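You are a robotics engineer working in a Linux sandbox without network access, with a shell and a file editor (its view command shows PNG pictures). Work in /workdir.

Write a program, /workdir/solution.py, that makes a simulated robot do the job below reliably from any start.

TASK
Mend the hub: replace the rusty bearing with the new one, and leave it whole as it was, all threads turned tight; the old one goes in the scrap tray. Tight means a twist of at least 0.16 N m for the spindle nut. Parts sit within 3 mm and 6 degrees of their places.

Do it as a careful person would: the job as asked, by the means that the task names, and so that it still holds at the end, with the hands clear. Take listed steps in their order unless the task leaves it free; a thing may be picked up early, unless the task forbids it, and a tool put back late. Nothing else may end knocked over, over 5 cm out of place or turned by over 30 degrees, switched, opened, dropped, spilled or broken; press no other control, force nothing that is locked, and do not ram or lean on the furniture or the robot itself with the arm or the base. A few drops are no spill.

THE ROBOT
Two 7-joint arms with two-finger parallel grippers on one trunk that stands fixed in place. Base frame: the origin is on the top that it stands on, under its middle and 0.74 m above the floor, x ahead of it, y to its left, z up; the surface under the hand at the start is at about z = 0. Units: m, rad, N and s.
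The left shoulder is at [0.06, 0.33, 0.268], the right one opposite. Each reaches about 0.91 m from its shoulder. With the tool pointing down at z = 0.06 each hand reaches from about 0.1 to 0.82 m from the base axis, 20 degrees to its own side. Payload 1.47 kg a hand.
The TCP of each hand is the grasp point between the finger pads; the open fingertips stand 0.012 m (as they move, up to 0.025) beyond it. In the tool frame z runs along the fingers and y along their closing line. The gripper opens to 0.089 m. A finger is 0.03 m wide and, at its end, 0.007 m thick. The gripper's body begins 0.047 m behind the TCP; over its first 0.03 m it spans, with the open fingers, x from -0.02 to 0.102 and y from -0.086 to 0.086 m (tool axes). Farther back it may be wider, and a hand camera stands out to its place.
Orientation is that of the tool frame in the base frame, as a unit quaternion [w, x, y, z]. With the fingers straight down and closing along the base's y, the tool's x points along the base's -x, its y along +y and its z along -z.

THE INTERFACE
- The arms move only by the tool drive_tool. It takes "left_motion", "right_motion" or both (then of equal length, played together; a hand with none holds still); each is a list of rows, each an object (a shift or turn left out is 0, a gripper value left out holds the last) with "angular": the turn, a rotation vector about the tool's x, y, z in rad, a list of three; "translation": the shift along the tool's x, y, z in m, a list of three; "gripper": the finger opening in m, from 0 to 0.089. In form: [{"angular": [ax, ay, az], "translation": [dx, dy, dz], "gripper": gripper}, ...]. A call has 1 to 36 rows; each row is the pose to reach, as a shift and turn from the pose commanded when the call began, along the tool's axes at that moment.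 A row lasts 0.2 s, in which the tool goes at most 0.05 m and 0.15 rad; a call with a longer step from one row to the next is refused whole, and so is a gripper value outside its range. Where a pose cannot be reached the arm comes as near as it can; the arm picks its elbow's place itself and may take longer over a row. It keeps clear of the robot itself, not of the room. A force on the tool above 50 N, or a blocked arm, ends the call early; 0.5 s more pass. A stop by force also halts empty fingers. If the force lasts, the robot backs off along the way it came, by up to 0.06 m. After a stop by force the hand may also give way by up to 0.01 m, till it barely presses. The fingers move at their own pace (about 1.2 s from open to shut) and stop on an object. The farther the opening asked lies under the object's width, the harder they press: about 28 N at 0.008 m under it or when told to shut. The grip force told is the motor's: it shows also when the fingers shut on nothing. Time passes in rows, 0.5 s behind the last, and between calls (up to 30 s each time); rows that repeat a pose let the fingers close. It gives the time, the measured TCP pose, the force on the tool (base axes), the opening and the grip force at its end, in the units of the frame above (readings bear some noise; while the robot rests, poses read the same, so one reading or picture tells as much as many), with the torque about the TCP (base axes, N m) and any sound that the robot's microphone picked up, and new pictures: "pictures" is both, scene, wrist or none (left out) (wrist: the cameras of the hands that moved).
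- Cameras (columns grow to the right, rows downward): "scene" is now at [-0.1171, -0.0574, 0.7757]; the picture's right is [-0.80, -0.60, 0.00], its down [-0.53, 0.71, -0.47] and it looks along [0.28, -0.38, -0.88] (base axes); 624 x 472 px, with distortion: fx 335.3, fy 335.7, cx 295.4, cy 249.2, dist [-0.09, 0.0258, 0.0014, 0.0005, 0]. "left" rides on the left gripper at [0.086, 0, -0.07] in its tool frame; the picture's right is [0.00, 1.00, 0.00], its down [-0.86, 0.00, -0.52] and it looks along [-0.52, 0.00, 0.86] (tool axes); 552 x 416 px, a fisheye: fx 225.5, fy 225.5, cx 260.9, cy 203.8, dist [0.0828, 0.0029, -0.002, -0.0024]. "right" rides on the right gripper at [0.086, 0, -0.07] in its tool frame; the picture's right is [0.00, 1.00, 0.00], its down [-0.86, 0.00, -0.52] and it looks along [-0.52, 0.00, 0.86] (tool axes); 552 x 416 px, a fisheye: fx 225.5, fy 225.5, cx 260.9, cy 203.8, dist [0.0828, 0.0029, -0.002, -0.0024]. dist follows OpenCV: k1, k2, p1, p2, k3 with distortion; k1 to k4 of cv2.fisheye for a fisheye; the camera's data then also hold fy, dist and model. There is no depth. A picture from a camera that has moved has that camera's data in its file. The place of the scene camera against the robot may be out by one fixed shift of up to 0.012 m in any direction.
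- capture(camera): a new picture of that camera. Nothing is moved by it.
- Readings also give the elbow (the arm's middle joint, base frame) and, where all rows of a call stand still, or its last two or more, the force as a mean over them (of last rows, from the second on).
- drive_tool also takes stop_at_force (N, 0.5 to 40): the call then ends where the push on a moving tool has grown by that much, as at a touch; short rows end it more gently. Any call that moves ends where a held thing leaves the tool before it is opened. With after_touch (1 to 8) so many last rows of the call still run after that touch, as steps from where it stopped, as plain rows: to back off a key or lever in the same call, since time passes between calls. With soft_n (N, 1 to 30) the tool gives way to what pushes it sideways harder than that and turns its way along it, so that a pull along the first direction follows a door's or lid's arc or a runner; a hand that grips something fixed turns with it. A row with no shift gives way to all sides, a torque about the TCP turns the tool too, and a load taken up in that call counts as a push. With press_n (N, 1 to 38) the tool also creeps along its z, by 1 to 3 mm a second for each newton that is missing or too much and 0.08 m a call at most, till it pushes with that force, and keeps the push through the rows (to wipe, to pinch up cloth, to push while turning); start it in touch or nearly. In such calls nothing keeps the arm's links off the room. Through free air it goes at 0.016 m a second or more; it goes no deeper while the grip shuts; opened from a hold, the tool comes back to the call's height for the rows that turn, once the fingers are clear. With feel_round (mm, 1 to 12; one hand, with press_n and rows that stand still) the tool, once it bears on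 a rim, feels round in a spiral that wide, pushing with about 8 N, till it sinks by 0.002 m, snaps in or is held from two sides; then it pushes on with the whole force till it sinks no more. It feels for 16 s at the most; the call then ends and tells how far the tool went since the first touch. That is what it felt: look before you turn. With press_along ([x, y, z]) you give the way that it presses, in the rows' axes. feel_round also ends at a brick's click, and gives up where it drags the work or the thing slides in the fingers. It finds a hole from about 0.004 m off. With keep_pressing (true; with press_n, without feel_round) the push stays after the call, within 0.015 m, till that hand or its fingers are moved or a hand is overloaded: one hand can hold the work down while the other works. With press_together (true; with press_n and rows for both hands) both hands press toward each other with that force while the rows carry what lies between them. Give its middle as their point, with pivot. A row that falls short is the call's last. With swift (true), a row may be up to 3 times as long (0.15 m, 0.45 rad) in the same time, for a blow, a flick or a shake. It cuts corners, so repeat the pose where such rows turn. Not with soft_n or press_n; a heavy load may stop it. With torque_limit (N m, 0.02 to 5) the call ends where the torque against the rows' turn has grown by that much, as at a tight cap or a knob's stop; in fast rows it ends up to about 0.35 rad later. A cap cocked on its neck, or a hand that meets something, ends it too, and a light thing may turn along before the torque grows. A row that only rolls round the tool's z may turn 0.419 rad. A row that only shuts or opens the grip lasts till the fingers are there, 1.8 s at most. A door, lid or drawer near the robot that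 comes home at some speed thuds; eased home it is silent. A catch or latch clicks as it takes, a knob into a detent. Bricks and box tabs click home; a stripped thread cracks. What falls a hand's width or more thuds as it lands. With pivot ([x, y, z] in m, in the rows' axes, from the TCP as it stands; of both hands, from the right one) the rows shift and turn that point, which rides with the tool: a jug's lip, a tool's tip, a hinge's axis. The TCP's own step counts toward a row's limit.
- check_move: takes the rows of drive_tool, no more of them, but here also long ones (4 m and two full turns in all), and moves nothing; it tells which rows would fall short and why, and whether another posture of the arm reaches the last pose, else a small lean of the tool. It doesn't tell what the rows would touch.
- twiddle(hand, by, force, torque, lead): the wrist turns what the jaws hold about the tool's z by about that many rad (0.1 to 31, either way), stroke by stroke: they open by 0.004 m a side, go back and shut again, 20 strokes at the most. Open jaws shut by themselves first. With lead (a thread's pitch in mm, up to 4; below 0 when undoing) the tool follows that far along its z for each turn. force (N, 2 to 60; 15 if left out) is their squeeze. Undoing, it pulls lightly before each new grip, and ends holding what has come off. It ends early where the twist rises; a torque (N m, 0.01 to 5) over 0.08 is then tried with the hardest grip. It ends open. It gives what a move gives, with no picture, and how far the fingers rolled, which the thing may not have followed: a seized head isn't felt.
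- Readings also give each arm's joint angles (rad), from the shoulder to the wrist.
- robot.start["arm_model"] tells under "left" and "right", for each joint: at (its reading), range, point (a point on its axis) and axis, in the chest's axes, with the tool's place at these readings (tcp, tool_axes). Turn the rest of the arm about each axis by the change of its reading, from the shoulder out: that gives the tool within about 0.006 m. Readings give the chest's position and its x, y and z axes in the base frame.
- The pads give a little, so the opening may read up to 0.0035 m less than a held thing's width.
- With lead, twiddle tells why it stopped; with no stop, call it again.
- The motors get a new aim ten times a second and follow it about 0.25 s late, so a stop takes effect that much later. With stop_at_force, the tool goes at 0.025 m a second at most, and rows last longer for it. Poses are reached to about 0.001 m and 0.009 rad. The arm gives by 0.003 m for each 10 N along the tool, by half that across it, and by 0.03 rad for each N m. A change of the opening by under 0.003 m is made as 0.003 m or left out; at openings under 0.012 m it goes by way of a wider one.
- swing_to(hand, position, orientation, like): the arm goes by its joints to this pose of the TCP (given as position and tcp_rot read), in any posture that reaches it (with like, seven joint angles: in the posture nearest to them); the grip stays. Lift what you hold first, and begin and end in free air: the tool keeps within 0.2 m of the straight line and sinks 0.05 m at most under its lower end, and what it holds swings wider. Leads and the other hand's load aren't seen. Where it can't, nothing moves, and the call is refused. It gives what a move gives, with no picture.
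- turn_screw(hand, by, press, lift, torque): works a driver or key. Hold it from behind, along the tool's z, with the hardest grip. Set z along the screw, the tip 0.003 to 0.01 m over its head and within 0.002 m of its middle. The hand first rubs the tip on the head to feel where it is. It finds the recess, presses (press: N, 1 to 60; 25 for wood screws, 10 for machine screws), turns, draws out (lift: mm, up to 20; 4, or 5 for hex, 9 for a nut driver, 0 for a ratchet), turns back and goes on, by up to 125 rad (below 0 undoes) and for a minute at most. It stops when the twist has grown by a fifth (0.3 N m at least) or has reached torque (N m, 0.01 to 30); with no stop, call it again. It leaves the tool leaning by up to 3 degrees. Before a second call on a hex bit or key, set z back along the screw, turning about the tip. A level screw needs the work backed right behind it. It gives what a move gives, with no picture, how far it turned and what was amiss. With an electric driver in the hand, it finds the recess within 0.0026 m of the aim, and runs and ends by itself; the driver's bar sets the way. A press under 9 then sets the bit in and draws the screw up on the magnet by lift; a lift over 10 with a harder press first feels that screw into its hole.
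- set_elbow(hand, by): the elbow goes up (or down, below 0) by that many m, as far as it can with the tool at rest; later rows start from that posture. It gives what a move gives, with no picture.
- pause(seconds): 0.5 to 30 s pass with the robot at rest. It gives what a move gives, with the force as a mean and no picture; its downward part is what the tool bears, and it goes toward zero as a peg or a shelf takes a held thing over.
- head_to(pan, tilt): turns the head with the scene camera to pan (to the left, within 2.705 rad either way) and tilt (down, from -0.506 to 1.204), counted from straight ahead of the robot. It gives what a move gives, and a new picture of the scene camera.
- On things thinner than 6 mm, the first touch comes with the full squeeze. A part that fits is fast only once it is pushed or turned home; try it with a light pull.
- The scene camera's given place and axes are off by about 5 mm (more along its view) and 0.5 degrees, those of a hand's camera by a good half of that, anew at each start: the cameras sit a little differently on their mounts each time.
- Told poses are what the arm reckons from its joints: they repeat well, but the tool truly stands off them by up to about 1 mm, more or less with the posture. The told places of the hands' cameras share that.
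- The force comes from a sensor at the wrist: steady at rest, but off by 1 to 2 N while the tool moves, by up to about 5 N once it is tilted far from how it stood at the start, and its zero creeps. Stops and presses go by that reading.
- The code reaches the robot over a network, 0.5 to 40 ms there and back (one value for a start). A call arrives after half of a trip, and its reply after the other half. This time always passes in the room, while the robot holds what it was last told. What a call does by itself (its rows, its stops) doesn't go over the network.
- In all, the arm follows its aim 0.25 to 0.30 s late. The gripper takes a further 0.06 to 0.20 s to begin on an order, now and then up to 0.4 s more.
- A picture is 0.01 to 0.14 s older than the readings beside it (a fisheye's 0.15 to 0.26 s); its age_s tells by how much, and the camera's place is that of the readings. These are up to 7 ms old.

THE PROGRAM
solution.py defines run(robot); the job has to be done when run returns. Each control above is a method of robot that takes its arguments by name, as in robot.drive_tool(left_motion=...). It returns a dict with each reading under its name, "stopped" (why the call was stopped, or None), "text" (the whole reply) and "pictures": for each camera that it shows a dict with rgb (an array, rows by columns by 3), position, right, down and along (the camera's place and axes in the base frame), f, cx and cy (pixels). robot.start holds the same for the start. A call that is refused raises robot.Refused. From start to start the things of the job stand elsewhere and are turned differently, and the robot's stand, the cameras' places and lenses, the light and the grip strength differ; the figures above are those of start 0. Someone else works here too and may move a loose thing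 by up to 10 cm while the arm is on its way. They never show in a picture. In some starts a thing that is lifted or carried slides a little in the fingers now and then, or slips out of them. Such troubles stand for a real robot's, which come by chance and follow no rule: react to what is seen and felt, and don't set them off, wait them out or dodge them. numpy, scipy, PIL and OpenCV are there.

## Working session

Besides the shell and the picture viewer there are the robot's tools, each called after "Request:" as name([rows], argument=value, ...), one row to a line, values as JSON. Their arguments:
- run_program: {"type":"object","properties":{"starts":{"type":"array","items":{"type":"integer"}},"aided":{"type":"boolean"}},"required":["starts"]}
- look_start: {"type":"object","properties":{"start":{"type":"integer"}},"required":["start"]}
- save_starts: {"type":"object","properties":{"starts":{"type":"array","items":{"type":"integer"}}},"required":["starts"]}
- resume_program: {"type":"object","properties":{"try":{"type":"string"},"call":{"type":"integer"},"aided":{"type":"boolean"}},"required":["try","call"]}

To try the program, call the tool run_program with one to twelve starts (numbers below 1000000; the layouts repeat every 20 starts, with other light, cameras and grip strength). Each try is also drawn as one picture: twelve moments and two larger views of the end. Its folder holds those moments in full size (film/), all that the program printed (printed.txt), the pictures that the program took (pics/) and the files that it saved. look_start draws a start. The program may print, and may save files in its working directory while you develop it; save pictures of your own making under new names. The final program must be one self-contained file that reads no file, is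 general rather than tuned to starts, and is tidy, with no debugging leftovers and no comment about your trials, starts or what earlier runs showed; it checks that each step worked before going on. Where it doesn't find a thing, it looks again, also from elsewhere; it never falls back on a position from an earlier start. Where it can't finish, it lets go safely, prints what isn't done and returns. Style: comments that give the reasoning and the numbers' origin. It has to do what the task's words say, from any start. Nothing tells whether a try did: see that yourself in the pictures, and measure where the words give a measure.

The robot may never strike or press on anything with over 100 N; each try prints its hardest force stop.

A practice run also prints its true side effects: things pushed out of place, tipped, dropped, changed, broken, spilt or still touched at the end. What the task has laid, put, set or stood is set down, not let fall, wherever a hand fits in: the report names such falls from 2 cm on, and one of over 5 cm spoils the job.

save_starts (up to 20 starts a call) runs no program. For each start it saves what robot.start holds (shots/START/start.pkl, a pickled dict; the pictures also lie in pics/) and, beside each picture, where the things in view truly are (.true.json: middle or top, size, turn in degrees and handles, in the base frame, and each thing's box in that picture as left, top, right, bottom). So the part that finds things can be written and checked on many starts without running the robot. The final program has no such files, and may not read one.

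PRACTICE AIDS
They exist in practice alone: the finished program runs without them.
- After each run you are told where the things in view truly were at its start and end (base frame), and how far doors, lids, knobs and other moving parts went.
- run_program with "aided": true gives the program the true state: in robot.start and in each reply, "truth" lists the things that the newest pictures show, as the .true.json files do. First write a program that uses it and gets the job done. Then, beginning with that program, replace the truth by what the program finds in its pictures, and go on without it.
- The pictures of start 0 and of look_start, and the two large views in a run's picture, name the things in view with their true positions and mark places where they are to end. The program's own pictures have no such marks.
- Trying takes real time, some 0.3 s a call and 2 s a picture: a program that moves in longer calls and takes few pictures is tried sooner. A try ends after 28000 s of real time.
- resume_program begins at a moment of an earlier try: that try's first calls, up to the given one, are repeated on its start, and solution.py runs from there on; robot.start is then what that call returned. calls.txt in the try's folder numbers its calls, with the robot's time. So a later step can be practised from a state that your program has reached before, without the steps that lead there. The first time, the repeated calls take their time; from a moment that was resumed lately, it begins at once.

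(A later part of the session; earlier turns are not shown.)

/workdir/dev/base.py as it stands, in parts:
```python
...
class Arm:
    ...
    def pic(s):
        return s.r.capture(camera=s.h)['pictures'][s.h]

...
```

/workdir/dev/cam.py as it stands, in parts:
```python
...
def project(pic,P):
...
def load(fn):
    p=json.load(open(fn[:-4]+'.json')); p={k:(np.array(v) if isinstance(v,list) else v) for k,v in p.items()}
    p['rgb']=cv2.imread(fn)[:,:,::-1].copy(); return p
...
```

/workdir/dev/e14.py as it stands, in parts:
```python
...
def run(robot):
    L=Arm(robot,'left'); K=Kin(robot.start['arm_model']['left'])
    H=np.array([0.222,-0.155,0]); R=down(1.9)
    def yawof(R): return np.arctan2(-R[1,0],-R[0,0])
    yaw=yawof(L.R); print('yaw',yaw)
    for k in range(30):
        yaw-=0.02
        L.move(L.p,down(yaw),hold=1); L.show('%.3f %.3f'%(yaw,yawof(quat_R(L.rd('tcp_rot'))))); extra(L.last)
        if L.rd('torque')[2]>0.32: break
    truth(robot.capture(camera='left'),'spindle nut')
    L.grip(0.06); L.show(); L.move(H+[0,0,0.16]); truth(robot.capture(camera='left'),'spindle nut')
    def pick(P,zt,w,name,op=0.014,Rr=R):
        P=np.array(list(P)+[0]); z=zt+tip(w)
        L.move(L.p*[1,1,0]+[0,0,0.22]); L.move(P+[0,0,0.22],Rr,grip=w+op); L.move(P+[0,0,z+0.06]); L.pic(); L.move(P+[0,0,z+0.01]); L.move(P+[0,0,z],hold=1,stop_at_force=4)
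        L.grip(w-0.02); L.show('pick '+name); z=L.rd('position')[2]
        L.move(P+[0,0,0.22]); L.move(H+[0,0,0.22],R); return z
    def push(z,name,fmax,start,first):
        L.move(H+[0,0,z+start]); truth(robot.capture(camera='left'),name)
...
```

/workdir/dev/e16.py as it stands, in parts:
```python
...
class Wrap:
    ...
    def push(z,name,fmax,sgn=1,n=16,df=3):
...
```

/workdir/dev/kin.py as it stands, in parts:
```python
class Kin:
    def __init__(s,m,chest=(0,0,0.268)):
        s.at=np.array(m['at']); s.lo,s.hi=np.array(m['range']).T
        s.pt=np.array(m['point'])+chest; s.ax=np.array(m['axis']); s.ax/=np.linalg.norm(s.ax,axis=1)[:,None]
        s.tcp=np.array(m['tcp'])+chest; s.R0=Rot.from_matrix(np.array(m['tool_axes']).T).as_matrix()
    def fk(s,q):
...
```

View /workdir/pics/m.png

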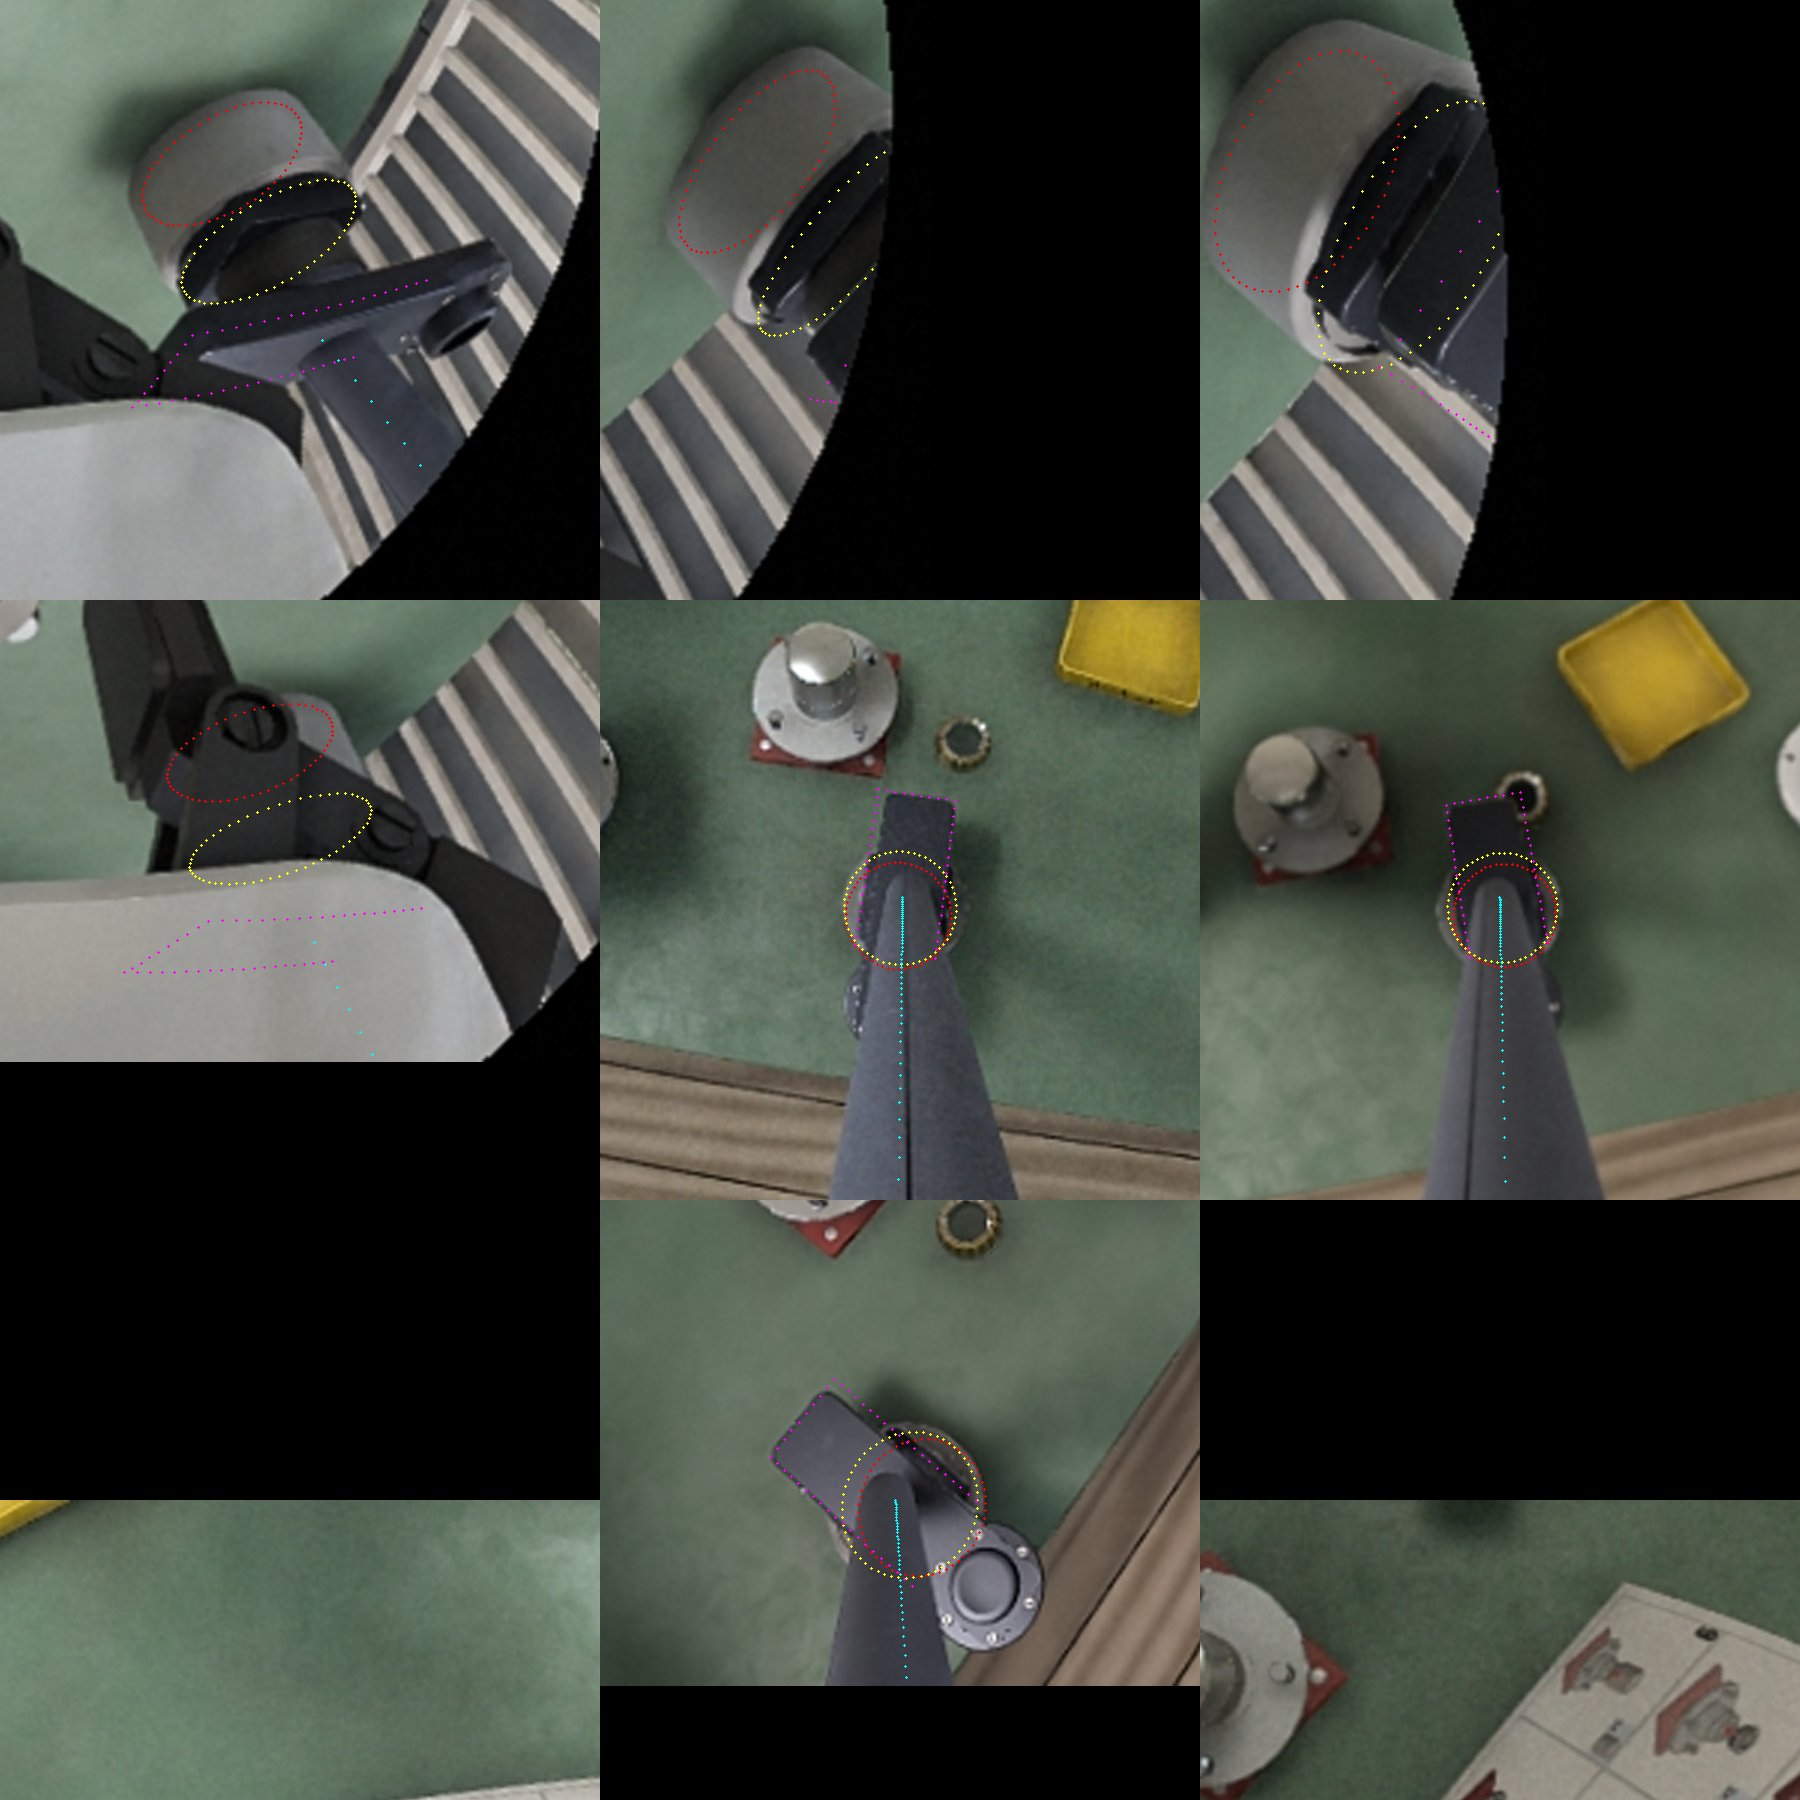

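```bash
mkdir -p /workdir/src; cd /workdir; cat > src/a_model.py <<'EOF'
"""Mend the trailer hub.

The hub is stripped from the top (cap, retainer, nut, washer, outer bearing, hub body, spacer),
each part is set down on a free piece of the bench, the rusty bearing goes into the scrap tray,
the new one onto the spindle, and all parts go back in the leaflet's order.

Units are m, rad and N. A hand pose is [x, y, z, heading, lean]: the place of the TCP, the
direction of the hand's camera side, and how far the hand leans from upright toward that side.
"""
from dataclasses import dataclass

import cv2
import numpy as np
from scipy.spatial.transform import Rotation

UP = np.array([0.0, 0.0, 1.0])


class Trouble(Exception):
    """A step did not work. Its caller may try again or in another way."""


# ---------------------------------------------------------------------------------------------
# The things of the job. Sizes are measured on the parts; all heights are above a part's foot.
# ---------------------------------------------------------------------------------------------

@dataclass(frozen=True)
class Part:
    name: str
    radius: float   # at its widest
    height: float
    width: float    # what the jaws close on
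    tips: float     # height of the fingertips in an upright grip
    seat: float     # height of its foot above the bench when it is fitted


CAP = Part('grease cap', 0.028, 0.056, 0.056, 0.008, 0.074)
RETAINER = Part('nut retainer', 0.0215, 0.013, 0.043, 0.001, 0.104)
NUT = Part('spindle nut', 0.0185, 0.014, 0.032, 0.003, 0.101)
WASHER = Part('washer', 0.023, 0.005, 0.046, 0.0005, 0.096)
OUTER = Part('outer bearing', 0.0215, 0.022, 0.043, 0.0135, 0.074)
BODY = Part('hub body', 0.064, 0.066, 0.056, 0.040, 0.020)
SPACER = Part('spacer', 0.019, 0.029, 0.038, 0.012, 0.044)
RUSTY = Part('rusty bearing', 0.0265, 0.020, 0.053, 0.0005, 0.024)
NEW = Part('new bearing', 0.0265, 0.020, 0.053, 0.0005, 0.024)
STACK = (CAP, RETAINER, NUT, WASHER, OUTER, BODY, SPACER)   # from the top down

SPINDLE_TOP = 0.1125
PLATE_HALF, PLATE_TOP = 0.062, 0.016            # the red plate, with its bolt heads
TRAY_HALF, TRAY_TOP, TRAY_FLOOR = 0.065, 0.030, 0.004
# The leaflet is an A3 sheet that leans back on a prop.
LEAFLET_HALF, LEAFLET_DEPTH, LEAFLET_LEAN, LEAFLET_TOP = 0.21, 0.193, 0.134, 0.265


# ---------------------------------------------------------------------------------------------
# Geometry
# ---------------------------------------------------------------------------------------------

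def wrap(angle, period=2 * np.pi):
    return (angle + period / 2) % period - period / 2


def unit(angle):
    return np.stack([np.cos(angle), np.sin(angle)], -1)


def bearing_of(vector):
    return np.arctan2(vector[..., 1], vector[..., 0])


def norm(vector):
    return np.sqrt((np.asarray(vector) ** 2).sum(-1))


def turned(xy, angle):
    c, s = np.cos(angle), np.sin(angle)
    return np.stack([c * xy[..., 0] - s * xy[..., 1], s * xy[..., 0] + c * xy[..., 1]], -1)


def ring(radius, z, count):
    xy = radius * unit(np.arange(count) * 2 * np.pi / count)
    return np.c_[xy, np.full(count, z)]


def hand_axes(heading, lean=0.0):
    """The tool's axes (as columns) for a heading and a lean; takes arrays too."""
    heading, lean = np.broadcast_arrays(heading, lean)
    c, s, cl, sl = np.cos(heading), np.sin(heading), np.cos(lean), np.sin(lean)
    return np.stack([np.stack([c * cl, s, -c * sl], -1), np.stack([s * cl, -c, -s * sl], -1),
                     np.stack([-sl, 0 * sl, -cl], -1)], -2)


def rotvec(matrix):
    return Rotation.from_matrix(matrix).as_rotvec()


def rotation(vector):
    return Rotation.from_rotvec(vector).as_matrix()


def tip_reach(opening):
    """How far the fingertips stand beyond the TCP: they swing on a 55 mm parallel linkage."""
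    return 0.0124 + np.sqrt(0.055 ** 2 - (0.0355 - (0.089 - opening) / 2) ** 2) - 0.042


@dataclass(frozen=True)
class Grip:
    """How a part sits in the hand."""
    part: Part
    lean: float
    foot: tuple     # the middle of its foot, in tool axes
    opening: float  # of the jaws on the way in and out

    def pose(self, xy, foot_z, heading):
        """The hand pose(s) that put the part's foot at xy and foot_z."""
        heading = np.asarray(heading, float)
        xy = np.broadcast_to(xy, heading.shape + (2,))
        foot = np.concatenate([xy, np.full(heading.shape + (1,), foot_z)], -1)
        tcp = foot - hand_axes(heading, self.lean) @ self.foot
        return np.concatenate([tcp, heading[..., None], np.full_like(heading, self.lean)[..., None]], -1)

    def spheres(self):
        """The held part as [x, y, z, radius] spheres in tool axes: its lower rim."""
        size = 0.012 if self.part is BODY else 0.006
        rim = ring(self.part.radius - size / 2, size, 12 if self.part is BODY else 8)
        return np.c_[rim @ hand_axes(0.0, self.lean) + self.foot, np.full(len(rim), size)]


def upright_grip(part):
    opening = 2 * NUT.radius + 0.012 if part is NUT else part.width + 0.014
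    return Grip(part, 0.0, (0.0, 0.0, tip_reach(part.width) + part.tips), opening)


# The inner bearing sits 9 cm under the spindle's end, deeper than the palm (7 cm) lets an upright
# hand go. Leaning toward the camera side lets the spindle pass the palm's thin side. The bearing
# is a cone that can be held only by the 3.5 mm rib at its foot, so on the bench only the lower
# corners of the leaning fingers (15 mm from their middle) get at it.
RUSTY_GRIP = Grip(RUSTY, 0.62, (0.006, 0.0, 0.0205), 0.068)
NEW_GRIP = Grip(NEW, 0.68, (0.0138, 0.0, tip_reach(0.053) - 0.0005), 0.062)


# ---------------------------------------------------------------------------------------------
# The robot's shape and kinematics
# ---------------------------------------------------------------------------------------------

# Each link as (joints before it, radius, centre line), for the arm standing straight up on its base.
LINKS = (
    (0, 0.048, [(0, 0, 0.03), (0, 0, 0.155)]),
    (1, 0.048, [(0, 0, 0.19), (0, 0, 0.268), (0, 0.05, 0.268)]),
    (2, 0.048, [(0, 0.09, 0.268), (0, 0.09, 0.35), (0, 0, 0.43), (0, 0, 0.48)]),
    (3, 0.045, [(0.02, 0, 0.52), (0.0525, 0, 0.561), (0.0525, -0.05, 0.561)]),
    (4, 0.045, [(0.0525, -0.09, 0.561), (0, -0.08, 0.62), (-0.025, 0, 0.70), (-0.025, 0, 0.74)]),
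    (5, 0.040, [(-0.025, -0.02, 0.78), (-0.025, -0.07, 0.84), (-0.025, -0.07, 0.9035)]),
    (6, 0.042, [(-0.025, -0.03, 0.9035), (-0.025, 0, 0.9035), (-0.101, 0, 0.9035), (-0.101, 0, 0.98)]),
)
# The trunk: a drum, the plate on it, and the pole that slants back to the head.
TRUNK = np.array([(0, 0, 0.02, 0.055), (-0.14, 0, 0.78, 0.09)]
                 + [(x, 0, 0.082, 0.032) for x in np.linspace(-0.08, 0.055, 6)]
                 + [(-0.16 * t, 0, 0.09 + 0.63 * t, 0.028) for t in np.linspace(0.05, 1, 16)])
# The joint servos' stiffness (N m / rad) and the hand's own give along the tool (m / N),
# fitted to how the TCP sags under a known push.
SERVO_STIFFNESS = np.array([1500.0, 1500, 1000, 1000, 1000, 800, 800])
HAND_GIVE = 0.0003


def hand_spheres(opening):
    """The gripper and its camera as [x, y, z, radius] spheres in tool axes."""
    half, tip = opening / 2, tip_reach(opening)
    finger = [(x, half + 0.0035, tip - 0.0045, 0.0045) for x in (-0.011, 0, 0.011)]
    finger += [(x, half + 0.005, tip - 0.018, 0.008) for x in (-0.008, 0.008)]
    finger += [(0, half + 0.008, tip - 0.034, 0.015), (0, half + 0.025, tip - 0.060, 0.018),
               (0, half / 2 + 0.031, tip / 2 - 0.076, 0.018), (0, 0.028, -0.070, 0.023), (0, 0.018, -0.108, 0.036)]
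    middle = [(0, 0, -0.070, 0.023), (0, 0, -0.150, 0.044), (0.088, 0, -0.078, 0.020), (0.060, 0, -0.108, 0.016)]
    return np.array(finger + [(x, -y, z, r) for x, y, z, r in finger] + middle)


class Chain:
    """One arm's kinematics. All methods take any number of postures at once."""

    def __init__(self, model, chest):
        self.low, self.high = np.array(model['range']).T
        self.axis = np.array(model['axis'])
        self.axis /= norm(self.axis)[:, None]
        self.point = np.array(model['point']) + chest
        self.tcp = np.array(model['tcp']) + chest
        self.tool = Rotation.from_matrix(np.array(model['tool_axes']).T).as_matrix()
        # Restate the model for all joints at zero, where LINKS is measured.
        R, t = self.frames(-np.array(model['at']))
        self.axis = np.einsum('iab,ib->ia', R[:7], self.axis)
        self.point = np.einsum('iab,ib->ia', R[:7], self.point) + t[:7]
        self.tcp, self.tool = R[7] @ self.tcp + t[7], R[7] @ self.tool
        self.base = self.point[0, :2]
        self.sign = np.sign(self.axis[:, 2])    # the left arm counts its rolling joints the other way
        spheres = []
        for link, radius, line in LINKS:
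            line = np.array(line, float)
            points = [line[0]] + [p for a, b in zip(line, line[1:])
                                  for p in np.linspace(a, b, 1 + int(np.ceil(norm(b - a) / 0.045)))[1:]]
            spheres += [(link, *(p + [*self.base, 0]), radius) for p in points]
        spheres = np.array(spheres)
        self.link_of, self.link_spheres = spheres[:, 0].astype(int), spheres[:, 1:]

    def frames(self, q):
        """The rotation and shift of links 0 to 7."""
        cross = np.cross(np.eye(3), self.axis[:, None])
        angle = q[..., None, None]
        turn = np.eye(3) + np.sin(angle) * cross + (1 - np.cos(angle)) * (cross @ cross)
        shift = self.point - (turn @ self.point[..., None])[..., 0]
        R, t = [np.broadcast_to(np.eye(3), q.shape[:-1] + (3, 3))], [np.zeros(q.shape[:-1] + (3,))]
        for i in range(7):
            t.append(t[-1] + (R[-1] @ shift[..., i, :, None])[..., 0])
            R.append(R[-1] @ turn[..., i, :, :])
        return np.stack(R, -3), np.stack(t, -2)

    def tool_at(self, q):
        """The TCP, the tool's axes and the Jacobian."""
        R, t = self.frames(q)
        tcp = R[..., 7, :, :] @ self.tcp + t[..., 7, :]
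        axis = (R[..., :7, :, :] @ self.axis[..., None])[..., 0]
        point = (R[..., :7, :, :] @ self.point[..., None])[..., 0] + t[..., :7, :]
        jacobian = np.concatenate([np.cross(axis, tcp[..., None, :] - point), axis], -1).swapaxes(-1, -2)
        return tcp, R[..., 7, :, :] @ self.tool, jacobian

    def solve(self, q, pose, steps):
        """Go from q to the pose by least joint motion, as drive_tool does. Gives the posture and the miss."""
        axes = hand_axes(pose[..., 3], pose[..., 4])
        for step in range(steps + 1):
            tcp, now, jacobian = self.tool_at(q)
            turn = 0.5 * np.cross(now.swapaxes(-1, -2), axes.swapaxes(-1, -2)).sum(-2)
            error = np.concatenate([pose[..., :3] - tcp, turn], -1)
            if step == steps:
                return q, norm(error[..., :3]) + 0.1 * norm((now - axes).reshape(*q.shape[:-1], 9))
            across = jacobian.swapaxes(-1, -2)
            change = (across @ np.linalg.solve(jacobian @ across + 1e-4 * np.eye(6), error[..., None]))[..., 0]
            change *= np.minimum(1, 0.5 / (np.abs(change).max(-1, keepdims=True) + 1e-9))
            q = np.clip(q + change, self.low, self.high)

    def posture(self, pose):
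        """The plain elbow-up posture for a pose, and the miss. The last joint is at zero when
        the camera faces away from the arm's base."""
        wrist = pose[..., :2] + 0.25 * np.sin(pose[..., 4:]) * unit(pose[..., 3]) - self.base
        seed = np.broadcast_to([0.0, 0.3, 0, 2.0, 0, 0.85, 0], pose.shape[:-1] + (7,)).copy()
        seed[..., 0] = self.sign[0] * bearing_of(wrist)
        seed[..., 6] = self.sign[6] * wrap(bearing_of(wrist) - pose[..., 3])
        return self.solve(seed, pose, 9)

    def spheres(self, q, hand):
        """The links' spheres and then the hand's, placed for q: centres and radii."""
        R, t = self.frames(q)
        local = np.r_[self.link_spheres[:, :3], hand[:, :3] @ self.tool.T + self.tcp]
        link = np.r_[self.link_of, np.full(len(hand), 7)]
        centres = [(R[..., i, :, :] @ local[link == i].T).swapaxes(-1, -2) + t[..., i, None, :] for i in range(8)]
        return np.concatenate(centres, -2), np.r_[self.link_spheres[:, 3], hand[:, 3]]

    def give(self, q):
        """How the tool shifts and turns for each newton that pushes it up."""
        _, axes, jacobian = self.tool_at(q)
        give = (jacobian / SERVO_STIFFNESS) @ jacobian[2]
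        give[:3] += HAND_GIVE * (UP + axes[:, 2] * axes[2, 2]) / 2     # half as much across the tool
        return give
EOF
cat > dev/t1.py <<'EOF'
import sys,pickle; sys.path.insert(0,'dev')
exec(open('src/a_model.py').read())
import cam
np.set_printoptions(precision=3,suppress=True)
ims=[]
for i in (5,1,7,13,17,2):
    s=pickle.load(open(f'shots/{i}/start.pkl','rb')); pic=s['pictures']['scene']; m=pic['rgb'][:,:,::-1].copy(); mask=np.zeros(m.shape[:2],'u1')
    for h in ('left','right'):
        K=Chain(s['arm_model'][h],np.array(s['chest position'])); q=np.array(s[h+'_joint angles'])
        p,R,J=K.tool_at(q)
        if i==5: print(h,K.axis,K.point,K.tcp,K.tool,p,s[h+'_position'],len(K.link_of)); print(K.posture(np.array([0.4,0,0.1,1.0,0.0])),K.posture(np.array([0.4,0,0.1,-1.0,0.6])))
        C,r=K.spheres(q,hand_spheres(0.089))
        for c,rr in list(zip(C,r))+list(zip(TRUNK[2:-4,:3],TRUNK[2:-4,3])):
            d=c-pic['position']; d/=np.linalg.norm(d); e1=np.cross(d,[0,0,1.]); e1/=np.linalg.norm(e1); e2=np.cross(d,e1); an=np.linspace(0,6.28,24)[:,None]
            u,v,ok=cam.project(pic,c+rr*(e1*np.cos(an)+e2*np.sin(an)))
            if ok.all(): cv2.fillPoly(mask,[np.int32(np.c_[u,v])],255)
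    cv2.drawContours(m,cv2.findContours(mask,cv2.RETR_LIST,cv2.CHAIN_APPROX_NONE)[0],-1,(0,0,255),1)
    ims.append(m)
cv2.imwrite('pics/m.png',np.vstack([np.hstack(ims[i:i+3]) for i in (0,3)]))
EOF
python3 dev/t1.py
```

```text
left [[ 0.  0. -1.]
 [ 0.  1.  0.]
 [-0.  0. -1.]
 [ 0.  1.  0.]
 [-0.  0. -1.]
 [ 0.  1.  0.]
 [-0.  0. -1.]] [[ 0.06   0.33   0.268]
 [ 0.06   0.33   0.268]
 [ 0.06   0.33   0.561]
 [ 0.112  0.33   0.561]
 [ 0.035  0.33   0.903]
 [ 0.035  0.33   0.903]
 [-0.041  0.33   1.   ]] [-0.041  0.33   1.15 ] [[-1. -0.  0.]
 [ 0. -1. -0.]
 [ 0. -0.  1.]] [0.376 0.269 0.392] [0.3766, 0.2691, 0.3916] 40
(array([ 0.77 ,  0.194, -0.   ,  2.2  ,  0.   ,  0.747,  1.77 ]), np.float64(2.0034566855266534e-16)) (array([ 0.843,  0.648, -0.027,  1.506, -0.087,  1.579, -0.158]), np.float64(4.560787447319524e-16))
right [[ 0.  0.  1.]
 [-0.  1.  0.]
 [ 0.  0.  1.]
 [-0.  1.  0.]
 [ 0. -0.  1.]
 [-0.  1.  0.]
 [ 0. -0.  1.]] [[ 0.06  -0.33   0.268]
 [ 0.06  -0.33   0.268]
 [ 0.06  -0.33   0.561]
 [ 0.112 -0.33   0.561]
 [ 0.035 -0.33   0.904]
 [ 0.035 -0.33   0.904]
 [-0.041 -0.33   1.001]] [-0.041 -0.33   1.15 ] [[-1.  0.  0.]
 [-0. -1. -0.]
 [ 0. -0.  1.]] [ 0.384 -0.079  0.31 ] [0.3842, -0.0792, 0.3103] 40
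(array([ 0.77 ,  0.195, -0.   ,  2.199,  0.   ,  0.748, -0.229]), np.float64(2.8888364536011067e-16)) (array([0.325, 0.249, 0.231, 2.202, 0.747, 0.865, 1.005]), np.float64(4.246711496508532e-16))
```

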